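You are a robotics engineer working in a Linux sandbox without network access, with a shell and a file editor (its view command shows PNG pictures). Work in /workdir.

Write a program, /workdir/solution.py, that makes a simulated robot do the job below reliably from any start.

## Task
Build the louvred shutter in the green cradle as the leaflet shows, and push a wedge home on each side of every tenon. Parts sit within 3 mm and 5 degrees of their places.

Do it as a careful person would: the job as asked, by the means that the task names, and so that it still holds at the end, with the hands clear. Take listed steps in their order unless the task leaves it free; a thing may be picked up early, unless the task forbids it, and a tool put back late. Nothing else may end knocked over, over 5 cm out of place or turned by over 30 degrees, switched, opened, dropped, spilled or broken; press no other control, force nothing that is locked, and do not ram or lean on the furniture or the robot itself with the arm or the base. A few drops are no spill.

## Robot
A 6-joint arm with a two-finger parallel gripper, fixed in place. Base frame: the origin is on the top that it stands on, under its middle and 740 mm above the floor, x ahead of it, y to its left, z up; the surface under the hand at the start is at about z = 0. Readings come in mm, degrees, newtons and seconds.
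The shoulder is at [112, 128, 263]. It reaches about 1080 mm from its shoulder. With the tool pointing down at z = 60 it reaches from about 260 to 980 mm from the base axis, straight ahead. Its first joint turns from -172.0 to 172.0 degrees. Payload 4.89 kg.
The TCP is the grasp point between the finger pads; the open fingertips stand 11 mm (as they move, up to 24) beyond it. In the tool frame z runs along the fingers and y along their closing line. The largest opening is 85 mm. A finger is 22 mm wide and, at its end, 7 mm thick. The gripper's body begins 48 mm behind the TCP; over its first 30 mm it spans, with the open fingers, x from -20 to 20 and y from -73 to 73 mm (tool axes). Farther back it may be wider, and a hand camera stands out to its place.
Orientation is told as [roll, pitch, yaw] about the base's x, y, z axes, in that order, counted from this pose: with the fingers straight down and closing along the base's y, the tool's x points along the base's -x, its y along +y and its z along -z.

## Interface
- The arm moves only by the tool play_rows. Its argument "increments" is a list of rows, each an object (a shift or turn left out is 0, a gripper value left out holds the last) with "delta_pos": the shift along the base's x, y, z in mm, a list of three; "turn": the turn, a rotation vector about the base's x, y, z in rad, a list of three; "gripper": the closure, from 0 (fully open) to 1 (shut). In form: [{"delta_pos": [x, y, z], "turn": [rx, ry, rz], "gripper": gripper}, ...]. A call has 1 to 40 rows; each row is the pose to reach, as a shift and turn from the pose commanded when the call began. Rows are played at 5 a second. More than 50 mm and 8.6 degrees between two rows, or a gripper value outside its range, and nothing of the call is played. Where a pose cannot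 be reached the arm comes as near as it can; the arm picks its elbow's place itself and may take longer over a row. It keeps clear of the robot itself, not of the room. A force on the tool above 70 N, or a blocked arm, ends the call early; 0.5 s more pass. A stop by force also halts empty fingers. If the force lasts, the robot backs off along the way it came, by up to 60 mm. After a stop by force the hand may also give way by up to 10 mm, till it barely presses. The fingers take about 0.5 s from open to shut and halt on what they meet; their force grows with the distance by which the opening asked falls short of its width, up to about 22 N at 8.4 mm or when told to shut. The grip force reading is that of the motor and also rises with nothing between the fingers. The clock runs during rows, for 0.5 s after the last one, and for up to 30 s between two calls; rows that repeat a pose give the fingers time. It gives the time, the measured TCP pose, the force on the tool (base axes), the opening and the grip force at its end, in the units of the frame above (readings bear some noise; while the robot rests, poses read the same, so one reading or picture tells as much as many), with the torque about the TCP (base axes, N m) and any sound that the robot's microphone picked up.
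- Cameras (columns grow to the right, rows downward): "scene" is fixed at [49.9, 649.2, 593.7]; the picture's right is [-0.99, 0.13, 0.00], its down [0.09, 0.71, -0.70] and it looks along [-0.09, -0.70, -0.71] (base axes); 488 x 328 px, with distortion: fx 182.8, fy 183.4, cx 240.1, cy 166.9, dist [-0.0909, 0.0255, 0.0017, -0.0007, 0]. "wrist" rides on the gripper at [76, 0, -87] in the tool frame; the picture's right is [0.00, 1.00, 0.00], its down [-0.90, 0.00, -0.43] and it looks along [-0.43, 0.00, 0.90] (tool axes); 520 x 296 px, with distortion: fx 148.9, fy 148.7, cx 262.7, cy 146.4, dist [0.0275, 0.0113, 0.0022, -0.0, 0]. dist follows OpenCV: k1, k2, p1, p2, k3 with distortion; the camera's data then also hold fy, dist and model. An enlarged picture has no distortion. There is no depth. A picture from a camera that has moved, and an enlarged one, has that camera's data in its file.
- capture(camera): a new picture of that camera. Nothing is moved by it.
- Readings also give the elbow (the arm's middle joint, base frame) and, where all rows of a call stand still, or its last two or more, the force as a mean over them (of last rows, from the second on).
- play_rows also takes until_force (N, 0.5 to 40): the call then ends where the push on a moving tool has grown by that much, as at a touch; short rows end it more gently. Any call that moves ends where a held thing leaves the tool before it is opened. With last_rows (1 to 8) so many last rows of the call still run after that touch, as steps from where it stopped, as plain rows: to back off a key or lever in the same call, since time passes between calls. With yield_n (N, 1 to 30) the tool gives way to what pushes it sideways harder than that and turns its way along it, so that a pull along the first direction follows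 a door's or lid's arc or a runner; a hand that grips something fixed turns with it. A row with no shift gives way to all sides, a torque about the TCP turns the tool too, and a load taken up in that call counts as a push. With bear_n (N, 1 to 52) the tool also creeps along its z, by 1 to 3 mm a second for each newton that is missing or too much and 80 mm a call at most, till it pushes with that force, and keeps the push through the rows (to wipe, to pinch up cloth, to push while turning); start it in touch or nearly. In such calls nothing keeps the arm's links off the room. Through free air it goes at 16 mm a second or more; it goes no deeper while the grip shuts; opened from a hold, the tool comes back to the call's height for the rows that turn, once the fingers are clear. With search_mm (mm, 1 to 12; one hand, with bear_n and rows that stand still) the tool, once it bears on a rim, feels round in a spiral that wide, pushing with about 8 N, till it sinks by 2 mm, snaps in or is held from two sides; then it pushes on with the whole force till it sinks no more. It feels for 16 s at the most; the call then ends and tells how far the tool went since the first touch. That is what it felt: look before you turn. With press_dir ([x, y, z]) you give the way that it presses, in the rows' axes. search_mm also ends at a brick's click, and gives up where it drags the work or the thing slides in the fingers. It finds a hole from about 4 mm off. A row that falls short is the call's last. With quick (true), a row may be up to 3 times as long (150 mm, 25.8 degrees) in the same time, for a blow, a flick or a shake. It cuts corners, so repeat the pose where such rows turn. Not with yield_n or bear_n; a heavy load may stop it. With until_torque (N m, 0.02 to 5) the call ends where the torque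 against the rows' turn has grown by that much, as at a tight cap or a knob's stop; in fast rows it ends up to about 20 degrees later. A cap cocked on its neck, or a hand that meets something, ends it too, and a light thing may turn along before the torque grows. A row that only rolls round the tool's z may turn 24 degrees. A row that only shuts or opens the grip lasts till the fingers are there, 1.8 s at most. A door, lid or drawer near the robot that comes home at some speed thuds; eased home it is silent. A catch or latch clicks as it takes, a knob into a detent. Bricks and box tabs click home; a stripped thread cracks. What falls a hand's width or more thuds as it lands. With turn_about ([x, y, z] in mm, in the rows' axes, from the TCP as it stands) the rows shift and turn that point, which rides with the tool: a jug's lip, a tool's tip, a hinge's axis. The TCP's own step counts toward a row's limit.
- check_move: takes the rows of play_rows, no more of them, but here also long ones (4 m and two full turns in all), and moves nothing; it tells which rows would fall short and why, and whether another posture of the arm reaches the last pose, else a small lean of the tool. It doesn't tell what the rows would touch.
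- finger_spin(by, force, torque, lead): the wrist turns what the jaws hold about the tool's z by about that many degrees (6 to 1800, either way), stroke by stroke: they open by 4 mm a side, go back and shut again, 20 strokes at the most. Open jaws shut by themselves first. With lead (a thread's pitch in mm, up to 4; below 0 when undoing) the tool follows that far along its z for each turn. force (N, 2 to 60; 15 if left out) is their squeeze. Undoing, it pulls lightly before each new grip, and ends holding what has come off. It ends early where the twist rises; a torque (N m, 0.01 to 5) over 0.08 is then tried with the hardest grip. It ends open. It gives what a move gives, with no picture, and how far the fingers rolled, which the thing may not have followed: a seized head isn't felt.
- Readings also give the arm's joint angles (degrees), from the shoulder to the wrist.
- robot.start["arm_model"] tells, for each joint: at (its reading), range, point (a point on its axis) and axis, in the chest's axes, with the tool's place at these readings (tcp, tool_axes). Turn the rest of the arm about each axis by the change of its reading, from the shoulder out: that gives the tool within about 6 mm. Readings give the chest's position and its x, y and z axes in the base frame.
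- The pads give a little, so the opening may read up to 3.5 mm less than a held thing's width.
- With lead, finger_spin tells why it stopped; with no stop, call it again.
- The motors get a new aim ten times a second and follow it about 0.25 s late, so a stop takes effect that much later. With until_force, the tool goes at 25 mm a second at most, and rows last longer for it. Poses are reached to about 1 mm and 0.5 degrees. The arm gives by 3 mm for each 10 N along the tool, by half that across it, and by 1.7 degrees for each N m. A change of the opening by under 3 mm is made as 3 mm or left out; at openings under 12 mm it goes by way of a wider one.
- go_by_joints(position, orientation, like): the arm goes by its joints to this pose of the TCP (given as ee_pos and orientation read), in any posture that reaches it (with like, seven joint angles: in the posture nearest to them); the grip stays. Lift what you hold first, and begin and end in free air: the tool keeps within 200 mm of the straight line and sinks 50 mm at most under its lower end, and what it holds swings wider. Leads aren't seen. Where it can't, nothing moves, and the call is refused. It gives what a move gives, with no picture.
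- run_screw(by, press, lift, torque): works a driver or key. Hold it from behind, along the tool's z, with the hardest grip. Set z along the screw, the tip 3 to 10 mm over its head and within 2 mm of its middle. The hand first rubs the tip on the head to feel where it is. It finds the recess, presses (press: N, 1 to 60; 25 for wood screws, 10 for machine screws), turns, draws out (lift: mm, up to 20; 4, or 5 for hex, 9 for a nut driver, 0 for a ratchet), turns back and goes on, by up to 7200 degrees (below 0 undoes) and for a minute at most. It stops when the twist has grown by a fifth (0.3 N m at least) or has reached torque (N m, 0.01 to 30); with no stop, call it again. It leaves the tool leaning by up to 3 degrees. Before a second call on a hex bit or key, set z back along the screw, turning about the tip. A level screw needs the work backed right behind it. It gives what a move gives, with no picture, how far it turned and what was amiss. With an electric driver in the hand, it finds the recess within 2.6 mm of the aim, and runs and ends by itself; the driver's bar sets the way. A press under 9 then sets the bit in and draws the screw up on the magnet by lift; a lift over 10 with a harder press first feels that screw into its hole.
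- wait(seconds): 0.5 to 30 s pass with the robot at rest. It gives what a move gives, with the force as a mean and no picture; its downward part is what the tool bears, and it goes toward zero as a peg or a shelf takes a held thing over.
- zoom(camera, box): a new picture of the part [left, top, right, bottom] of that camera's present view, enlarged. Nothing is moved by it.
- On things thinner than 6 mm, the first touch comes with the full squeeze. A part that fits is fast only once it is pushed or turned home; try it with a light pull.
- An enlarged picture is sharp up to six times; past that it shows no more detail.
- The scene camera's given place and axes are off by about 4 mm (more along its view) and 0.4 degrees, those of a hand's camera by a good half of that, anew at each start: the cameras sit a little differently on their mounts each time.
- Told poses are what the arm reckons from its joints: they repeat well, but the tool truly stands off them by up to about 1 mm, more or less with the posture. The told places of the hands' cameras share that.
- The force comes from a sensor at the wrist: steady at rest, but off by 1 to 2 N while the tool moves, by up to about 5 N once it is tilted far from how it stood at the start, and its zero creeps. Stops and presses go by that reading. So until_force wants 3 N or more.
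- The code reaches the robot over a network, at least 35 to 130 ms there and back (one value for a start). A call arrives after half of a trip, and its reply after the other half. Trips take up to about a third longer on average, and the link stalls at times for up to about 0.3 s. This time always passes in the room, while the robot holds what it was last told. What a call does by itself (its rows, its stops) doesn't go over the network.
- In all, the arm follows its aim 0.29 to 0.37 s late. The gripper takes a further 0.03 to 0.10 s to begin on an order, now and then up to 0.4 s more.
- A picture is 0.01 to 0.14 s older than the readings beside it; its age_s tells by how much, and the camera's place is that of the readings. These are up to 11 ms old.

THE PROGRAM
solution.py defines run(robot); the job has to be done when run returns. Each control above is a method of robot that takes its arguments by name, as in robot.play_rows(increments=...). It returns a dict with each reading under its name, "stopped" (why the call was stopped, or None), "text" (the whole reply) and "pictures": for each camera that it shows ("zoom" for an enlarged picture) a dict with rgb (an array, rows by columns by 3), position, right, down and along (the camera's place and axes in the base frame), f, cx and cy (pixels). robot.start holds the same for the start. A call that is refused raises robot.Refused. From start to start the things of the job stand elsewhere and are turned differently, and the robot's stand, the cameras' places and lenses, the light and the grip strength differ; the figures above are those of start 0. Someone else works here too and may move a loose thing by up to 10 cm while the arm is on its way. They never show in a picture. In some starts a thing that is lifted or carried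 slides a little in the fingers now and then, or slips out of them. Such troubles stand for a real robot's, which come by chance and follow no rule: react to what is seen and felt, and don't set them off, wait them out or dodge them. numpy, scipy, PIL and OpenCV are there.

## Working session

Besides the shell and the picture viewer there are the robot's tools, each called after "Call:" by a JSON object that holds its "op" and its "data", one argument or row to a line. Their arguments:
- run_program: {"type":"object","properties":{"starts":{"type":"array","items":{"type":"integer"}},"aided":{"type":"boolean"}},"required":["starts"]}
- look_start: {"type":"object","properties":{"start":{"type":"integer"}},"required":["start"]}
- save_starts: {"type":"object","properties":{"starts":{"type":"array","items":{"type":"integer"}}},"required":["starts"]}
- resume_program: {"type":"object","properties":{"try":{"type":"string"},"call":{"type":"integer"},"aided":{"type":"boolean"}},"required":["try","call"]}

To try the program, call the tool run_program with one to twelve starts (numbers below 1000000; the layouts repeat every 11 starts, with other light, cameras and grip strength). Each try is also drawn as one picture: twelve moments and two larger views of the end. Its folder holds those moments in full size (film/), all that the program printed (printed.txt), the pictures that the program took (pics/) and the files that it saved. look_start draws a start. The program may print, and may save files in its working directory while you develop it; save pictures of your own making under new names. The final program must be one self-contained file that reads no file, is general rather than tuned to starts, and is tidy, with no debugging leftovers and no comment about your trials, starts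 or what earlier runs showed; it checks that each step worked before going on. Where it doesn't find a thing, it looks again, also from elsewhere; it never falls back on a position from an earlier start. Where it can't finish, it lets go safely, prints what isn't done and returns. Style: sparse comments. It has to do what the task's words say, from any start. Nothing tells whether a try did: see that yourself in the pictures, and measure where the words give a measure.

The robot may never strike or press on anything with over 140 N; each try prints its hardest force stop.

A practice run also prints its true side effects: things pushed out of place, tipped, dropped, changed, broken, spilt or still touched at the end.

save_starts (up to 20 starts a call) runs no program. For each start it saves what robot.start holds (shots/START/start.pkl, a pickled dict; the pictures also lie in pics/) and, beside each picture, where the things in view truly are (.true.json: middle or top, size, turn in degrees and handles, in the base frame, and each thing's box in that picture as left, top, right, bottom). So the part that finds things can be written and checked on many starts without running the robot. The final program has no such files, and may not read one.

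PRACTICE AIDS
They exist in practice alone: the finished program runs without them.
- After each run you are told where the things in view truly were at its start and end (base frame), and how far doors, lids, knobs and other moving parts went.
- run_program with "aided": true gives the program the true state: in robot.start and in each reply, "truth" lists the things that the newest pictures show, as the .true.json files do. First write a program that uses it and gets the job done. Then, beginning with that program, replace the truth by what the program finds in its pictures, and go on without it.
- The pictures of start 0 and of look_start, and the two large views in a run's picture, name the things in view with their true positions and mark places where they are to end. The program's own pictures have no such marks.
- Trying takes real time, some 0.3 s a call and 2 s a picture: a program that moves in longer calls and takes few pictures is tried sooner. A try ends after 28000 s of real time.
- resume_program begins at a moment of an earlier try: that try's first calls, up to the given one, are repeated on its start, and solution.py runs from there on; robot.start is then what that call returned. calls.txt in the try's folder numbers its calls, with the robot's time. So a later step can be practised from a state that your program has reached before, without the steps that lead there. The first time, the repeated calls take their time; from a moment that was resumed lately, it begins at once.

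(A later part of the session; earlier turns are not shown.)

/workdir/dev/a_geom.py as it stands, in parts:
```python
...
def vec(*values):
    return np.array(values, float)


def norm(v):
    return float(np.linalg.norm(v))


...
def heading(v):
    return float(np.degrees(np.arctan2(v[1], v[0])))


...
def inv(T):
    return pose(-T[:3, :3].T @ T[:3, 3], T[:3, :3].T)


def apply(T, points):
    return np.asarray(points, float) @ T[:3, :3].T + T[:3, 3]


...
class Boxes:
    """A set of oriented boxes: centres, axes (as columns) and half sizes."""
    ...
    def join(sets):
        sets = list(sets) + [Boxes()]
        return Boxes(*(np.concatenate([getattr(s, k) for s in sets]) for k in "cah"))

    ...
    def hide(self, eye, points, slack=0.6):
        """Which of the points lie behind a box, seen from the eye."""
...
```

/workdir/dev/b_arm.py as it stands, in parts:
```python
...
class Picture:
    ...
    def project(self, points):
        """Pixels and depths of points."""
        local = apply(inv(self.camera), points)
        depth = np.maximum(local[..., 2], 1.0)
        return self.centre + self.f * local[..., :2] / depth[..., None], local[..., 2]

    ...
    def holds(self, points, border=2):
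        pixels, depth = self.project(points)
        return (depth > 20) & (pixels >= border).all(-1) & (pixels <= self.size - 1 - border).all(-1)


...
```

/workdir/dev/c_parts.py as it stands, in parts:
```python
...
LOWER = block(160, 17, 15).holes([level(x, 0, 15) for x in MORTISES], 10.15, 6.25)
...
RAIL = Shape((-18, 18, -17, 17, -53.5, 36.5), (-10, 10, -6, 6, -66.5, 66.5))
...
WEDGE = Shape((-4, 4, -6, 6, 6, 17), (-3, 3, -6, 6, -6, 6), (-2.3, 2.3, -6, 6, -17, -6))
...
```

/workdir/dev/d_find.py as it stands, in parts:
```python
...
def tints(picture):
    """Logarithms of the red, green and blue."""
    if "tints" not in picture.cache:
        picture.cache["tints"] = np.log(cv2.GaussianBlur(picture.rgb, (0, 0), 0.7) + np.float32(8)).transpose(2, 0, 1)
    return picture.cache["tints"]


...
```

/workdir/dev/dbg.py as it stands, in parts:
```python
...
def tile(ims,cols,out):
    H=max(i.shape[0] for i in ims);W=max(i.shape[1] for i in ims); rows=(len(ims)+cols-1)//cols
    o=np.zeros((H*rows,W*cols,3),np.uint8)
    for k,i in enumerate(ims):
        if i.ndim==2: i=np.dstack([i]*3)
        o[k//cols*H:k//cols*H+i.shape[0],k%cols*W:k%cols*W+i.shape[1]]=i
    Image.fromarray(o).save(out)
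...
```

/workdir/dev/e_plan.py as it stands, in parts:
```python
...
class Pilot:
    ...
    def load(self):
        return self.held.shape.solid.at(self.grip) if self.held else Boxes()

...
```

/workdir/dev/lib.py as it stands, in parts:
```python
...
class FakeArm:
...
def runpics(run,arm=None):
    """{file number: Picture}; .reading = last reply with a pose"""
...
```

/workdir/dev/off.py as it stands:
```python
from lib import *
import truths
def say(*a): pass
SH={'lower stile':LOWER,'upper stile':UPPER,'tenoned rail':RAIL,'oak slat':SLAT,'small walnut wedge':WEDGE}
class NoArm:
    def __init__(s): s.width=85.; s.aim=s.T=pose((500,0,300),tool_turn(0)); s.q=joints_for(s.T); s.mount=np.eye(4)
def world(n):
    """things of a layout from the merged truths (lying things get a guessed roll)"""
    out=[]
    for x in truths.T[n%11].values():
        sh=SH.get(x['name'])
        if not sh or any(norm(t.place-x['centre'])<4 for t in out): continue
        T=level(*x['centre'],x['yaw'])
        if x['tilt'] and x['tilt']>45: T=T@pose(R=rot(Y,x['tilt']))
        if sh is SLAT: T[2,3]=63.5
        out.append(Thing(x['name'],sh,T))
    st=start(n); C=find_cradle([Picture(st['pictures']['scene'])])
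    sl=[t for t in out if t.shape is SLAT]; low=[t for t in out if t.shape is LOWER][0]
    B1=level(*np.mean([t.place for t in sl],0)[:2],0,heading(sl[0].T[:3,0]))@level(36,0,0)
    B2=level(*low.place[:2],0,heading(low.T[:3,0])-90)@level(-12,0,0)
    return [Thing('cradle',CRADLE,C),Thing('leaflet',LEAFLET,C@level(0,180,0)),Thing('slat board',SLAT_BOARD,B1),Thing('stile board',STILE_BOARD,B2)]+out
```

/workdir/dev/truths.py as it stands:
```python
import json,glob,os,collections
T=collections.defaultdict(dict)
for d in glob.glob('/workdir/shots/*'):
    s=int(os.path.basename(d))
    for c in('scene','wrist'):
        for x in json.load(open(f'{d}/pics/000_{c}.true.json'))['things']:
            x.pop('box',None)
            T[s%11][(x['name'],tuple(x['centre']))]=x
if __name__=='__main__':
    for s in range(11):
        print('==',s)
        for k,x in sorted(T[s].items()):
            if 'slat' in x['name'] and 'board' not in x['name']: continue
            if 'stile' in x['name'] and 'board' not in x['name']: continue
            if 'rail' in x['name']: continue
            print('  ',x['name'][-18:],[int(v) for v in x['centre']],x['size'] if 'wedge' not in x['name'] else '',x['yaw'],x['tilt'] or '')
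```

Call:
{"op": "run_program", "data": {
  "starts": [11,12,13,14,15,16,17,18,19,20,21],
  "aided": true
}}

```text
start 11: the program ran to its end; ended at 37 s after 36 calls; force stops 0; side effects: none; picture: runs/023_start11/film.png
truly, at the start (base frame, mm): lower stile middle [55.0, 393.0, 23.0], turned 45.0 degrees; upper stile middle [23.0, 533.0, 22.0], turned 52.0 degrees; tenoned rail middle [44.0, 250.0, 76.0], turned -45.0 degrees; tenoned rail middle [121.0, 328.0, 76.0], turned -45.0 degrees; tenoned rail middle [238.0, 490.0, 67.0], turned -174.0 degrees; oak slat middle [407.0, -85.0, 64.0], turned -48.0 degrees; oak slat middle [453.0, -135.0, 64.0], turned -48.0 degrees; oak slat middle [466.0, -31.0, 64.0], turned -48.0 degrees; oak slat middle [512.0, -81.0, 64.0], turned -48.0 degrees; oak slat middle [526.0, 23.0, 64.0], turned -48.0 degrees; oak slat middle [571.0, -28.0, 64.0], turned -48.0 degrees; oak slat middle [585.0, 77.0, 64.0], turned -48.0 degrees; oak slat middle [631.0, 26.0, 64.0], turned -48.0 degrees; small walnut wedge middle [345.0, -240.0, 17.0], turned -24.0 degrees; small walnut wedge middle [538.0, -217.0, 25.0], turned -63.0 degrees; louvred shutter leaflet middle [509.0, 382.0, 133.0], turned -45.0 degrees
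truly, at the end (base frame, mm): lower stile middle [55.0, 393.0, 23.0], turned 45.0 degrees; upper stile middle [23.0, 533.0, 22.0], turned 52.0 degrees; tenoned rail middle [44.0, 250.0, 76.0], turned -45.0 degrees; tenoned rail middle [121.0, 328.0, 76.0], turned -45.0 degrees; tenoned rail middle [238.0, 490.0, 67.0], turned -174.0 degrees; oak slat middle [407.0, -85.0, 64.0], turned -48.0 degrees; oak slat middle [453.0, -135.0, 64.0], turned -48.0 degrees; oak slat middle [466.0, -31.0, 64.0], turned -48.0 degrees; oak slat middle [512.0, -81.0, 64.0], turned -48.0 degrees; oak slat middle [526.0, 23.0, 64.0], turned -48.0 degrees; oak slat middle [571.0, -28.0, 64.0], turned -48.0 degrees; oak slat middle [585.0, 77.0, 64.0], turned -48.0 degrees; oak slat middle [631.0, 26.0, 64.0], turned -48.0 degrees; small walnut wedge middle [345.0, -240.0, 17.0], turned -24.0 degrees; small walnut wedge middle [538.0, -217.0, 25.0], turned -63.0 degrees; small walnut wedge middle [629.0, 79.0, 25.0], turned 155.0 degrees

start 12: the program ran to its end; ended at 40 s after 37 calls; force stops 0; side effects: none; picture: runs/023_start12/film.png
truly, at the start (base frame, mm): lower stile middle [843.0, 360.0, 23.0], turned -50.0 degrees; upper stile middle [900.0, 407.0, 23.0], turned -50.0 degrees; tenoned rail middle [702.0, 384.0, 76.0], turned -140.0 degrees; tenoned rail middle [773.0, 300.0, 76.0], turned -140.0 degrees; tenoned rail middle [984.0, 208.0, 18.0], turned -90.0 degrees; oak slat middle [336.0, 25.0, 64.0], turned -135.0 degrees; oak slat middle [288.0, -23.0, 64.0], turned -135.0 degrees; oak slat middle [392.0, -32.0, 64.0], turned -135.0 degrees; oak slat middle [344.0, -80.0, 64.0], turned -135.0 degrees; oak slat middle [449.0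, -88.0, 64.0], turned -135.0 degrees; oak slat middle [401.0, -136.0, 64.0], turned -135.0 degrees; oak slat middle [506.0, -145.0, 64.0], turned -135.0 degrees; oak slat middle [457.0, -193.0, 64.0], turned -135.0 degrees; small walnut wedge middle [241.0, -182.0, 3.0], turned -126.0 degrees; small walnut wedge middle [188.0, 134.0, 17.0], turned 91.0 degrees; small walnut wedge middle [334.0, -240.0, 25.0], turned -145.0 degrees
truly, at the end (base frame, mm): lower stile middle [843.0, 360.0, 23.0], turned -50.0 degrees; upper stile middle [900.0, 407.0, 23.0], turned -50.0 degrees; tenoned rail middle [773.0, 300.0, 76.0], turned -140.0 degrees; tenoned rail middle [984.0, 208.0, 18.0], turned -90.0 degrees; oak slat middle [336.0, 25.0, 64.0], turned -135.0 degrees; oak slat middle [288.0, -23.0, 64.0], turned -135.0 degrees; oak slat middle [392.0, -32.0, 64.0], turned -135.0 degrees; oak slat middle [344.0, -80.0, 64.0], turned -135.0 degrees; oak slat middle [449.0, -88.0, 64.0], turned -135.0 degrees; oak slat middle [401.0, -136.0, 64.0], turned -135.0 degrees; oak slat middle [506.0, -145.0, 64.0], turned -135.0 degrees; oak slat middle [457.0, -193.0, 64.0], turned -135.0 degrees; small walnut wedge middle [241.0, -182.0, 3.0], turned -126.0 degrees; small walnut wedge middle [188.0, 134.0, 17.0], turned 91.0 degrees; small walnut wedge middle [334.0, -240.0, 25.0], turned -145.0 degrees; small walnut wedge middle [407.0, -319.0, 17.0], turned -78.0 degrees

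start 13: the program ran to its end; ended at 36 s after 36 calls; force stops 0; side effects: none; picture: runs/023_start13/film.png
truly, at the start (base frame, mm): lower stile middle [63.0, 428.0, 23.0], turned 47.0 degrees; upper stile middle [25.0, 571.0, 22.0], turned 24.0 degrees; tenoned rail middle [56.0, 285.0, 76.0], turned -43.0 degrees; tenoned rail middle [130.0, 366.0, 76.0], turned -43.0 degrees; tenoned rail middle [205.0, 446.0, 76.0], turned -43.0 degrees; oak slat middle [400.0, -88.0, 64.0], turned -45.0 degrees; oak slat middle [448.0, -136.0, 64.0], turned -45.0 degrees; oak slat middle [456.0, -32.0, 64.0], turned -45.0 degrees; oak slat middle [504.0, -80.0, 64.0], turned -45.0 degrees; oak slat middle [513.0, 25.0, 64.0], turned -45.0 degrees; oak slat middle [561.0, -23.0, 64.0], turned -45.0 degrees; oak slat middle [569.0, 81.0, 64.0], turned -45.0 degrees; oak slat middle [617.0, 33.0, 64.0], turned -45.0 degrees; small walnut wedge middle [511.0, -250.0, 25.0], turned -99.0 degrees; small walnut wedge middle [261.0, -208.0, 17.0], turned 86.0 degrees; small walnut wedge middle [572.0, -175.0, 25.0], turned -63.0 degrees
truly, at the end (base frame, mm): lower stile middle [63.0, 428.0, 23.0], turned 47.0 degrees; upper stile middle [25.0, 571.0, 22.0], turned 24.0 degrees; tenoned rail middle [56.0, 285.0, 76.0], turned -43.0 degrees; tenoned rail middle [130.0, 366.0, 76.0], turned -43.0 degrees; tenoned rail middle [205.0, 446.0, 76.0], turned -43.0 degrees; oak slat middle [400.0, -88.0, 64.0], turned -45.0 degrees; oak slat middle [448.0, -136.0, 64.0], turned -45.0 degrees; oak slat middle [456.0, -32.0, 64.0], turned -45.0 degrees; oak slat middle [504.0, -80.0, 64.0], turned -45.0 degrees; oak slat middle [513.0, 25.0, 64.0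], turned -45.0 degrees; oak slat middle [561.0, -23.0, 64.0], turned -45.0 degrees; oak slat middle [569.0, 81.0, 64.0], turned -45.0 degrees; oak slat middle [617.0, 33.0, 64.0], turned -45.0 degrees; small walnut wedge middle [511.0, -250.0, 25.0], turned -99.0 degrees; small walnut wedge middle [261.0, -208.0, 17.0], turned 86.0 degrees; small walnut wedge middle [572.0, -175.0, 25.0], turned -63.0 degrees

start 14: the program ran to its end; ended at 40 s after 38 calls; force stops 0; side effects: none; picture: runs/023_start14/film.png
truly, at the start (base frame, mm): lower stile middle [69.0, 393.0, 23.0], turned 36.0 degrees; upper stile middle [26.0, 453.0, 23.0], turned 36.0 degrees; tenoned rail middle [35.0, 254.0, 76.0], turned -54.0 degrees; tenoned rail middle [124.0, 319.0, 76.0], turned -54.0 degrees; tenoned rail middle [337.0, 461.0, 19.0], turned 121.0 degrees; oak slat middle [435.0, -124.0, 64.0], turned -45.0 degrees; oak slat middle [483.0, -172.0, 64.0], turned -45.0 degrees; oak slat middle [491.0, -67.0, 64.0], turned -45.0 degrees; oak slat middle [540.0, -115.0, 64.0], turned -45.0 degrees; oak slat middle [548.0, -11.0, 64.0], turned -45.0 degrees; oak slat middle [596.0, -59.0, 64.0], turned -45.0 degrees; oak slat middle [605.0, 46.0, 64.0], turned -45.0 degrees; oak slat middle [653.0, -2.0, 64.0], turned -45.0 degrees; small walnut wedge middle [658.0, -71.0, 25.0], turned 134.0 degrees; small walnut wedge middle [731.0, -66.0, 25.0], turned 173.0 degrees; stile parts board middle [76.0, 383.0, 11.0], turned -54.0 degrees
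truly, at the end (base frame, mm): lower stile middle [69.0, 393.0, 23.0], turned 36.0 degrees; upper stile middle [26.0, 453.0, 23.0], turned 36.0 degrees; tenoned rail middle [35.0, 254.0, 76.0], turned -54.0 degrees; tenoned rail middle [124.0, 319.0, 76.0], turned -54.0 degrees; tenoned rail middle [337.0, 461.0, 19.0], turned 121.0 degrees; oak slat middle [435.0, -124.0, 64.0], turned -45.0 degrees; oak slat middle [483.0, -172.0, 64.0], turned -45.0 degrees; oak slat middle [491.0, -67.0, 64.0], turned -45.0 degrees; oak slat middle [540.0, -115.0, 64.0], turned -45.0 degrees; oak slat middle [548.0, -11.0, 64.0], turned -45.0 degrees; oak slat middle [596.0, -59.0, 64.0], turned -45.0 degrees; oak slat middle [605.0, 46.0, 64.0], turned -45.0 degrees; oak slat middle [653.0, -2.0, 64.0], turned -45.0 degrees; small walnut wedge middle [408.0, -305.0, 17.0], turned -132.0 degrees; small walnut wedge middle [568.0, -224.0, 25.0], turned -37.0 degrees; small walnut wedge middle [731.0, -66.0, 25.0], turned 173.0 degrees

start 15: the program ran to its end; ended at 36 s after 37 calls; force stops 0; side effects: none; picture: runs/023_start15/film.png
truly, at the start (base frame, mm): lower stile middle [854.0, 389.0, 23.0], turned -50.0 degrees; upper stile middle [910.0, 437.0, 23.0], turned -50.0 degrees; tenoned rail middle [712.0, 414.0, 76.0], turned -140.0 degrees; tenoned rail middle [783.0, 330.0, 76.0], turned -140.0 degrees; tenoned rail middle [987.0, 164.0, 17.0], turned 55.0 degrees; oak slat middle [336.0, 25.0, 64.0], turned -135.0 degrees; oak slat middle [288.0, -23.0, 64.0], turned -135.0 degrees; oak slat middle [392.0, -32.0, 64.0], turned -135.0 degrees; oak slat middle [344.0, -80.0, 64.0], turned -135.0 degrees; oak slat middle [449.0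, -88.0, 64.0], turned -135.0 degrees; oak slat middle [401.0, -136.0, 64.0], turned -135.0 degrees; oak slat middle [506.0, -145.0, 64.0], turned -135.0 degrees; oak slat middle [457.0, -193.0, 64.0], turned -135.0 degrees; small walnut wedge middle [235.0, -121.0, 25.0], turned -175.0 degrees; small walnut wedge middle [235.0, 140.0, 17.0], turned -44.0 degrees; small walnut wedge middle [467.0, -258.0, 17.0], turned 124.0 degrees
truly, at the end (base frame, mm): lower stile middle [854.0, 389.0, 23.0], turned -50.0 degrees; upper stile middle [910.0, 437.0, 23.0], turned -50.0 degrees; tenoned rail middle [712.0, 414.0, 76.0], turned -140.0 degrees; tenoned rail middle [783.0, 330.0, 76.0], turned -140.0 degrees; tenoned rail middle [987.0, 164.0, 17.0], turned 55.0 degrees; oak slat middle [336.0, 25.0, 64.0], turned -135.0 degrees; oak slat middle [288.0, -23.0, 64.0], turned -135.0 degrees; oak slat middle [392.0, -32.0, 64.0], turned -135.0 degrees; oak slat middle [344.0, -80.0, 64.0], turned -135.0 degrees; oak slat middle [449.0, -88.0, 64.0], turned -135.0 degrees; oak slat middle [401.0, -136.0, 64.0], turned -135.0 degrees; oak slat middle [506.0, -145.0, 64.0], turned -135.0 degrees; oak slat middle [457.0, -193.0, 64.0], turned -135.0 degrees; small walnut wedge middle [235.0, -121.0, 25.0], turned -175.0 degrees; small walnut wedge middle [235.0, 140.0, 17.0], turned -44.0 degrees; small walnut wedge middle [467.0, -258.0, 17.0], turned 124.0 degrees

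start 16: the program ran to its end; ended at 38 s after 37 calls; force stops 0; side effects: none; picture: runs/023_start16/film.png
truly, at the start (base frame, mm): lower stile middle [66.0, 350.0, 23.0], turned 48.0 degrees; upper stile middle [-14.0, 439.0, 23.0], turned -155.0 degrees; tenoned rail middle [61.0, 207.0, 76.0], turned -42.0 degrees; tenoned rail middle [134.0, 289.0, 76.0], turned -42.0 degrees; tenoned rail middle [208.0, 371.0, 76.0], turned -42.0 degrees; oak slat middle [400.0, -159.0, 64.0], turned -45.0 degrees; oak slat middle [448.0, -207.0, 64.0], turned -45.0 degrees; oak slat middle [456.0, -102.0, 64.0], turned -45.0 degrees; oak slat middle [504.0, -151.0, 64.0], turned -45.0 degrees; oak slat middle [513.0, -46.0, 64.0], turned -45.0 degrees; oak slat middle [561.0, -94.0, 64.0], turned -45.0 degrees; oak slat middle [569.0, 11.0, 64.0], turned -45.0 degrees; oak slat middle [617.0, -37.0, 64.0], turned -45.0 degrees; small walnut wedge middle [327.0, -193.0, 17.0], turned 58.0 degrees; small walnut wedge middle [289.0, -248.0, 17.0], turned -113.0 degrees; small walnut wedge middle [660.0, -166.0, 25.0], turned 139.0 degrees
truly, at the end (base frame, mm): lower stile middle [66.0, 350.0, 23.0], turned 48.0 degrees; upper stile middle [-14.0, 439.0, 23.0], turned -155.0 degrees; tenoned rail middle [61.0, 207.0, 76.0], turned -42.0 degrees; tenoned rail middle [134.0, 289.0, 76.0], turned -42.0 degrees; tenoned rail middle [208.0, 371.0, 76.0], turned -42.0 degrees; oak slat middle [400.0, -159.0, 64.0], turned -45.0 degrees; oak slat middle [448.0, -207.0, 64.0], turned -45.0 degrees; oak slat middle [456.0, -102.0, 64.0], turned -45.0 degrees; oak slat middle [504.0, -151.0, 64.0], turned -45.0 degrees; oak slat middle [513.0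, -46.0, 64.0], turned -45.0 degrees; oak slat middle [561.0, -94.0, 64.0], turned -45.0 degrees; oak slat middle [569.0, 11.0, 64.0], turned -45.0 degrees; oak slat middle [617.0, -37.0, 64.0], turned -45.0 degrees; small walnut wedge middle [289.0, -248.0, 17.0], turned -113.0 degrees; small walnut wedge middle [660.0, -166.0, 25.0], turned 139.0 degrees; slat parts board middle [534.0, -124.0, 11.0], turned -45.0 degrees

start 17: the program ran to its end; ended at 40 s after 37 calls; force stops 0; side effects: none; picture: runs/023_start17/film.png
truly, at the start (base frame, mm): lower stile middle [827.0, 387.0, 23.0], turned -41.0 degrees; upper stile middle [876.0, 442.0, 23.0], turned -41.0 degrees; tenoned rail middle [684.0, 390.0, 76.0], turned -131.0 degrees; tenoned rail middle [766.0, 318.0, 76.0], turned -131.0 degrees; tenoned rail middle [848.0, 245.0, 76.0], turned -131.0 degrees; oak slat middle [322.0, 17.0, 64.0], turned -134.0 degrees; oak slat middle [275.0, -33.0, 64.0], turned -134.0 degrees; oak slat middle [380.0, -39.0, 64.0], turned -134.0 degrees; oak slat middle [333.0, -88.0, 64.0], turned -134.0 degrees; oak slat middle [438.0, -94.0, 64.0], turned -134.0 degrees; oak slat middle [391.0, -143.0, 64.0], turned -134.0 degrees; oak slat middle [496.0, -149.0, 64.0], turned -134.0 degrees; oak slat middle [449.0, -198.0, 64.0], turned -134.0 degrees; small walnut wedge middle [247.0, 118.0, 17.0], turned 12.0 degrees; small walnut wedge middle [263.0, -87.0, 11.0], turned -42.0 degrees; small walnut wedge middle [293.0, -152.0, 25.0], turned -44.0 degrees
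truly, at the end (base frame, mm): lower stile middle [827.0, 387.0, 23.0], turned -41.0 degrees; upper stile middle [876.0, 442.0, 23.0], turned -41.0 degrees; tenoned rail middle [766.0, 318.0, 76.0], turned -131.0 degrees; tenoned rail middle [848.0, 245.0, 76.0], turned -131.0 degrees; oak slat middle [322.0, 17.0, 64.0], turned -134.0 degrees; oak slat middle [275.0, -33.0, 64.0], turned -134.0 degrees; oak slat middle [380.0, -39.0, 64.0], turned -134.0 degrees; oak slat middle [333.0, -88.0, 64.0], turned -134.0 degrees; oak slat middle [438.0, -94.0, 64.0], turned -134.0 degrees; oak slat middle [391.0, -143.0, 64.0], turned -134.0 degrees; oak slat middle [496.0, -149.0, 64.0], turned -134.0 degrees; oak slat middle [449.0, -198.0, 64.0], turned -134.0 degrees; small walnut wedge middle [247.0, 118.0, 17.0], turned 12.0 degrees; small walnut wedge middle [263.0, -87.0, 11.0], turned -42.0 degrees; small walnut wedge middle [293.0, -152.0, 25.0], turned -44.0 degrees; small walnut wedge middle [436.0, -268.0, 25.0], turned -50.0 degrees

start 18: the program ran to its end; ended at 37 s after 37 calls; force stops 0; side effects: none; picture: runs/023_start18/film.png
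truly, at the start (base frame, mm): lower stile middle [832.0, 387.0, 23.0], turned -53.0 degrees; upper stile middle [891.0, 431.0, 23.0], turned -53.0 degrees; tenoned rail middle [692.0, 419.0, 76.0], turned -143.0 degrees; tenoned rail middle [759.0, 331.0, 76.0], turned -143.0 degrees; tenoned rail middle [959.0, 205.0, 17.0], turned -122.0 degrees; oak slat middle [336.0, 25.0, 64.0], turned -135.0 degrees; oak slat middle [288.0, -23.0, 64.0], turned -135.0 degrees; oak slat middle [392.0, -32.0, 64.0], turned -135.0 degrees; oak slat middle [344.0, -80.0, 64.0], turned -135.0 degrees; oak slat middle [449.0, -88.0, 64.0], turned -135.0 degrees; oak slat middle [401.0, -136.0, 64.0], turned -135.0 degrees; oak slat middle [506.0, -145.0, 64.0], turned -135.0 degrees; oak slat middle [457.0, -193.0, 64.0], turned -135.0 degrees; small walnut wedge middle [164.0, -72.0, 17.0], turned -92.0 degrees; small walnut wedge middle [248.0, 104.0, 17.0], turned -38.0 degrees; small walnut wedge middle [357.0, -237.0, 25.0], turned -122.0 degrees
truly, at the end (base frame, mm): lower stile middle [832.0, 387.0, 23.0], turned -53.0 degrees; upper stile middle [891.0, 431.0, 23.0], turned -53.0 degrees; tenoned rail middle [759.0, 331.0, 76.0], turned -143.0 degrees; tenoned rail middle [959.0, 205.0, 17.0], turned -122.0 degrees; oak slat middle [336.0, 25.0, 64.0], turned -135.0 degrees; oak slat middle [288.0, -23.0, 64.0], turned -135.0 degrees; oak slat middle [392.0, -32.0, 64.0], turned -135.0 degrees; oak slat middle [344.0, -80.0, 64.0], turned -135.0 degrees; oak slat middle [449.0, -88.0, 64.0], turned -135.0 degrees; oak slat middle [401.0, -136.0, 64.0], turned -135.0 degrees; oak slat middle [506.0, -145.0, 64.0], turned -135.0 degrees; oak slat middle [457.0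, -193.0, 64.0], turned -135.0 degrees; small walnut wedge middle [164.0, -72.0, 17.0], turned -92.0 degrees; small walnut wedge middle [248.0, 104.0, 17.0], turned -38.0 degrees; small walnut wedge middle [357.0, -237.0, 25.0], turned -122.0 degrees; small walnut wedge middle [487.0, -219.0, 25.0], turned 63.0 degrees

start 19: the program ran to its end; ended at 38 s after 37 calls; force stops 0; side effects: none; picture: runs/023_start19/film.png
truly, at the start (base frame, mm): lower stile middle [39.0, 346.0, 23.0], turned 44.0 degrees; upper stile middle [31.0, 480.0, 23.0], turned 46.0 degrees; tenoned rail middle [24.0, 203.0, 76.0], turned -46.0 degrees; tenoned rail middle [103.0, 280.0, 76.0], turned -46.0 degrees; tenoned rail middle [253.0, 462.0, 17.0], turned 95.0 degrees; oak slat middle [400.0, -159.0, 64.0], turned -45.0 degrees; oak slat middle [448.0, -207.0, 64.0], turned -45.0 degrees; oak slat middle [456.0, -102.0, 64.0], turned -45.0 degrees; oak slat middle [504.0, -151.0, 64.0], turned -45.0 degrees; oak slat middle [513.0, -46.0, 64.0], turned -45.0 degrees; oak slat middle [561.0, -94.0, 64.0], turned -45.0 degrees; oak slat middle [569.0, 11.0, 64.0], turned -45.0 degrees; oak slat middle [617.0, -37.0, 64.0], turned -45.0 degrees; small walnut wedge middle [455.0, -291.0, 17.0], turned 23.0 degrees; small walnut wedge middle [669.0, -130.0, 25.0], turned 149.0 degrees; small walnut wedge middle [654.0, -173.0, 25.0], turned 46.0 degrees
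truly, at the end (base frame, mm): lower stile middle [39.0, 346.0, 23.0], turned 44.0 degrees; upper stile middle [31.0, 480.0, 23.0], turned 46.0 degrees; tenoned rail middle [24.0, 203.0, 76.0], turned -46.0 degrees; tenoned rail middle [103.0, 280.0, 76.0], turned -46.0 degrees; tenoned rail middle [253.0, 462.0, 17.0], turned 95.0 degrees; oak slat middle [400.0, -159.0, 64.0], turned -45.0 degrees; oak slat middle [448.0, -207.0, 64.0], turned -45.0 degrees; oak slat middle [456.0, -102.0, 64.0], turned -45.0 degrees; oak slat middle [504.0, -151.0, 64.0], turned -45.0 degrees; oak slat middle [513.0, -46.0, 64.0], turned -45.0 degrees; oak slat middle [561.0, -94.0, 64.0], turned -45.0 degrees; oak slat middle [569.0, 11.0, 64.0], turned -45.0 degrees; oak slat middle [617.0, -37.0, 64.0], turned -45.0 degrees; small walnut wedge middle [225.0, -274.0, 17.0], turned -7.0 degrees; small walnut wedge middle [455.0, -291.0, 17.0], turned 23.0 degrees; small walnut wedge middle [669.0, -130.0, 25.0], turned 149.0 degrees

start 20: the program ran to its end; ended at 35 s after 37 calls; force stops 0; side effects: none; picture: runs/023_start20/film.png
truly, at the start (base frame, mm): lower stile middle [136.0, 344.0, 23.0], turned 49.0 degrees; upper stile middle [80.0, 392.0, 23.0], turned 49.0 degrees; tenoned rail middle [133.0, 200.0, 76.0], turned -41.0 degrees; tenoned rail middle [205.0, 283.0, 76.0], turned -41.0 degrees; tenoned rail middle [295.0, 421.0, 75.0], turned -45.0 degrees; oak slat middle [470.0, -159.0, 64.0], turned -45.0 degrees; oak slat middle [518.0, -207.0, 64.0], turned -45.0 degrees; oak slat middle [527.0, -103.0, 64.0], turned -45.0 degrees; oak slat middle [575.0, -151.0, 64.0], turned -45.0 degrees; oak slat middle [583.0,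 -46.0, 64.0], turned -45.0 degrees; oak slat middle [631.0, -94.0, 64.0], turned -45.0 degrees; oak slat middle [640.0, 11.0, 64.0], turned -45.0 degrees; oak slat middle [688.0, -37.0, 64.0], turned -45.0 degrees; small walnut wedge middle [436.0, -291.0, 17.0], turned -137.0 degrees; small walnut wedge middle [585.0, -286.0, 25.0], turned 89.0 degrees; small walnut wedge middle [734.0, -139.0, 25.0], turned 38.0 degrees
truly, at the end (base frame, mm): lower stile middle [136.0, 344.0, 23.0], turned 49.0 degrees; upper stile middle [80.0, 392.0, 23.0], turned 49.0 degrees; tenoned rail middle [133.0, 200.0, 76.0], turned -41.0 degrees; tenoned rail middle [205.0, 283.0, 76.0], turned -41.0 degrees; tenoned rail middle [295.0, 421.0, 75.0], turned -45.0 degrees; oak slat middle [470.0, -159.0, 64.0], turned -45.0 degrees; oak slat middle [518.0, -207.0, 64.0], turned -45.0 degrees; oak slat middle [527.0, -103.0, 64.0], turned -45.0 degrees; oak slat middle [575.0, -151.0, 64.0], turned -45.0 degrees; oak slat middle [583.0, -46.0, 64.0], turned -45.0 degrees; oak slat middle [631.0, -94.0, 64.0], turned -45.0 degrees; oak slat middle [640.0, 11.0, 64.0], turned -45.0 degrees; oak slat middle [688.0, -37.0, 64.0], turned -45.0 degrees; small walnut wedge middle [436.0, -291.0, 17.0], turned -137.0 degrees; small walnut wedge middle [585.0, -286.0, 25.0], turned 89.0 degrees; small walnut wedge middle [642.0, 54.0, 25.0], turned -14.0 degrees

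start 21: the program ran to its end; ended at 38 s after 37 calls; force stops 0; side effects: none; picture: runs/023_start21/film.png
truly, at the start (base frame, mm): lower stile middle [823.0, 377.0, 23.0], turned -42.0 degrees; upper stile middle [872.0, 432.0, 23.0], turned -42.0 degrees; tenoned rail middle [679.0, 382.0, 76.0], turned -132.0 degrees; tenoned rail middle [761.0, 308.0, 76.0], turned -132.0 degrees; tenoned rail middle [843.0, 235.0, 76.0], turned -132.0 degrees; oak slat middle [336.0, 25.0, 64.0], turned -135.0 degrees; oak slat middle [288.0, -23.0, 64.0], turned -135.0 degrees; oak slat middle [392.0, -32.0, 64.0], turned -135.0 degrees; oak slat middle [344.0, -80.0, 64.0], turned -135.0 degrees; oak slat middle [449.0, -88.0, 64.0], turned -135.0 degrees; oak slat middle [401.0, -136.0, 64.0], turned -135.0 degrees; oak slat middle [506.0, -145.0, 64.0], turned -135.0 degrees; oak slat middle [457.0, -193.0, 64.0], turned -135.0 degrees; small walnut wedge middle [291.0, -93.0, 25.0], turned -66.0 degrees; small walnut wedge middle [301.0, 119.0, 17.0], turned 25.0 degrees; small walnut wedge middle [282.0, -211.0, 17.0], turned 164.0 degrees
truly, at the end (base frame, mm): lower stile middle [823.0, 377.0, 23.0], turned -42.0 degrees; upper stile middle [872.0, 432.0, 23.0], turned -42.0 degrees; tenoned rail middle [679.0, 382.0, 76.0], turned -132.0 degrees; tenoned rail middle [761.0, 308.0, 76.0], turned -132.0 degrees; tenoned rail middle [843.0, 235.0, 76.0], turned -132.0 degrees; oak slat middle [336.0, 25.0, 64.0], turned -135.0 degrees; oak slat middle [288.0, -23.0, 64.0], turned -135.0 degrees; oak slat middle [392.0, -32.0, 64.0], turned -135.0 degrees; oak slat middle [344.0, -80.0, 64.0], turned -135.0 degrees; oak slat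 middle [449.0, -88.0, 64.0], turned -135.0 degrees; oak slat middle [401.0, -136.0, 64.0], turned -135.0 degrees; oak slat middle [506.0, -145.0, 64.0], turned -135.0 degrees; oak slat middle [457.0, -193.0, 64.0], turned -135.0 degrees; small walnut wedge middle [291.0, -93.0, 25.0], turned -66.0 degrees; small walnut wedge middle [301.0, 119.0, 17.0], turned 25.0 degrees; small walnut wedge middle [282.0, -211.0, 17.0], turned 164.0 degrees
```

```bash
cd /workdir/dev && cat > sv.py <<'E'
from lib import *
import truths
def say(*a): pass
def survey(n):
    run=f'023_start{n}'; arm=FakeArm(); C,arm.mount=pickle.load(open(f'/workdir/runs/{run}/cal.pkl','rb')); P=list(runpics(run,arm).values())
    tr={}
    for x in [x for p in P for x in p.truth or []]+list(truths.T[n%11].values()):
        if not any(k[0]==x['name'] and norm(vec(*k[1])-x['centre'])<4 for k in tr): tr[(x['name'],tuple(x['centre']))]=x
    return C,P[:3],P[3:15],P[15:],list(tr.values())
E
cat > t23.py <<'E'
from sv import *
ims=[]
for n in range(11,22):
    C,c,W,S,tr=survey(n); B=[x for x in tr if 'board' in x['name']]
    print(n,len(W),len(S),[(apply(inv(C),x['centre'])[:2].round().tolist(),round((x['yaw']-heading(C[:3,0])+180)%360-180)) for x in B],[(apply(inv(C),x['centre']).round().astype(int).tolist(),x['tilt']) for x in tr if 'wedge' in x['name']])
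    if n in (11,12,14,19):
        for p in (W[1],W[4],S[0],S[6]): ims.append(cv2.resize(p.rgb,None,fx=.7,fy=.7,interpolation=cv2.INTER_AREA))
tile(ims,4,'/workdir/pics/m.png')
E
python3 t23.py
```

```text
11 12 12 [([-317.0, -32.0], 0)] [([323, -277, 17], 0), ([444, -124, 25], 0), ([431, -71, 25], 0), ([299, 150, 25], 0)]
12 12 12 [] [([468, -48, 3], 86), ([283, -310, 17], 0), ([443, 58, 25], 0), ([447, 166, 17], 0)]
13 12 12 [] [([448, -167, 25], 0), ([242, -314, 17], 0), ([438, -71, 25], 0), ([287, 164, 8], 101)]
14 12 12 [([-357.0, -25.0], -9)] [([376, 67, 25], 0), ([424, 122, 25], 0), ([420, -105, 25], 0), ([365, -276, 17], 0), ([216, 162, 17], 0)]
15 12 12 [] [([427, -95, 25], 0), ([244, -280, 17], 0), ([359, 166, 17], 0)]
16 12 12 [] [([227, -205, 17], 0), ([239, -271, 17], 0), ([444, 49, 25], 0), ([359, 98, 25], 0), ([431, 78, 25], 0)]
17 12 12 [] [([254, -257, 17], 0), ([387, -101, 11], 86), ([412, -34, 25], 0), ([392, 149, 25], 0)]
18 12 12 [] [([446, -180, 17], 0), ([263, -246, 17], 0), ([426, 73, 25], 0)]
19 12 12 [([326.0, -9.0], 0)] [([388, -183, 17], 0), ([426, 82, 25], 0), ([445, 41, 25], 0), ([214, -334, 17], 0), ([196, 167, 3], 86)]
20 12 12 [] [([326, -246, 17], 0), ([427, -136, 25], 0), ([428, 73, 25], 0)]
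21 12 12 [] [([370, -77, 25], 0), ([213, -220, 17], 0), ([459, 1, 17], 0), ([213, 174, 3], 86), ([372, 24, 25], 0), ([442, 92, 25], 0)]
```

View /workdir/pics/m.png

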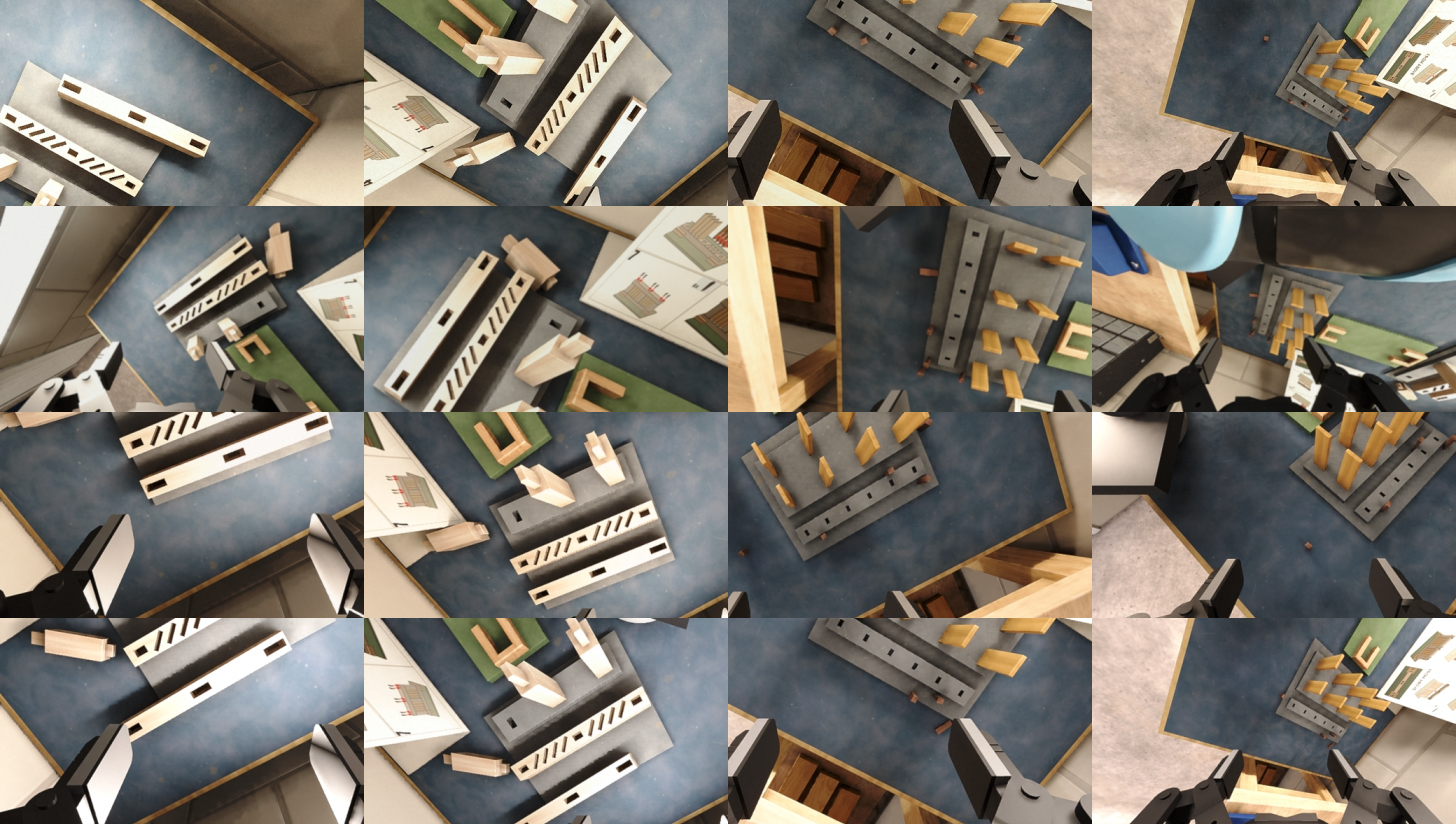

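```bash
cd /workdir/dev && cat > t24.py <<'E'
from sv import *
from off import world
def at(pics,P,ob):
    out=[]
    for p in pics:
        ok=p.holds(P,4)&~(ob+p.hand+p.body).hide(p.eye,P,3); uv=p.project(P[ok])[0].round().astype(int); r,g,b=tints(p)[:,uv[:,1],uv[:,0]]
        out+=list(zip(r-b,r-g,np.exp(r)-8))
    o=np.array(out); return ' '.join('%.2f/%.2f'%tuple(np.percentile(o[:,k],(10,90))) for k in (0,1))+' %d'%np.median(o[:,2])
for n in range(11,22):
    C,c,W,S,tr=survey(n); w=world(n); ob=Boxes.join(t.solid for t in w)
    B=np.vstack([apply(w[2].T,[(x,y,8) for x in (-110,40,105) for y in range(-150,151,30)]),apply(w[3].T,[(x,y,8) for x in (-25,-110) for y in range(-150,151,30)])])
    Tb=apply(C,[(x,y,0) for x in range(-560,561,70) for y in (-300,-240)])
    st=np.vstack([apply(t.T,[(x,y,15) for x in range(-140,141,40) for y in (-15,15)]) for t in w if t.shape is LOWER]+[apply(t.T,[(0,17,0),(0,-17,0),(18,0,0),(-18,0,0)]) for t in w if t.shape is RAIL and t.T[2,2]>.9])
    We=np.array([t.place+(0,0,16*(t.T[2,2]>.9)+3*(t.T[2,2]<.9)) for t in w if t.shape is WEDGE])
    print(n,'board',at(W+S,B,ob),'| table',at(W+S,Tb,ob),'| pale',at(W,st,ob),'| wedge',at(S,We,ob))
E
python3 t24.py
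```

```text
11 board 0.12/0.21 0.04/0.08 98 | table -0.21/-0.08 -0.14/-0.05 74 | pale 0.02/0.26 -0.00/0.08 244 | wedge 0.53/0.76 0.29/0.42 136
12 board -0.07/0.40 -0.05/0.18 84 | table -0.15/-0.05 -0.11/-0.04 130 | pale 0.03/0.24 0.00/0.08 235 | wedge 0.40/0.84 0.25/0.47 103
13 board -0.08/0.11 -0.03/0.06 100 | table -0.33/-0.13 -0.16/-0.05 81 | pale 0.00/0.26 0.00/0.11 248 | wedge 0.41/0.61 0.26/0.39 145
14 board -0.05/0.37 -0.02/0.19 88 | table -0.26/-0.08 -0.14/-0.04 67 | pale 0.01/0.23 0.00/0.08 252 | wedge 0.59/0.73 0.34/0.42 132
15 board -0.09/0.34 -0.06/0.16 74 | table -0.21/-0.10 -0.13/-0.06 131 | pale -0.02/0.19 -0.03/0.05 229 | wedge 0.28/0.66 0.23/0.38 102
16 board -0.14/0.20 -0.08/0.07 103 | table -0.24/-0.13 -0.16/-0.08 84 | pale -0.02/0.18 -0.03/0.06 246 | wedge 0.49/0.73 0.27/0.41 131
17 board -0.13/0.38 -0.07/0.18 96 | table -0.21/-0.11 -0.12/-0.06 143 | pale 0.00/0.23 -0.00/0.08 248 | wedge 0.39/0.73 0.24/0.46 127
18 board -0.07/0.38 -0.04/0.19 91 | table -0.17/-0.07 -0.10/-0.04 131 | pale 0.01/0.26 0.00/0.10 251 | wedge 0.46/0.75 0.29/0.43 103
19 board -0.04/0.19 -0.01/0.09 114 | table -0.23/-0.13 -0.13/-0.05 82 | pale 0.00/0.15 0.00/0.04 252 | wedge 0.50/0.74 0.29/0.45 140
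20 board -0.07/0.42 -0.04/0.21 105 | table -0.19/-0.09 -0.12/-0.04 94 | pale 0.01/0.24 0.00/0.07 252 | wedge 0.52/0.73 0.28/0.42 152
21 board -0.12/0.37 -0.07/0.18 84 | table -0.23/-0.11 -0.14/-0.06 137 | pale 0.00/0.25 -0.01/0.08 247 | wedge 0.43/0.71 0.24/0.39 131
```

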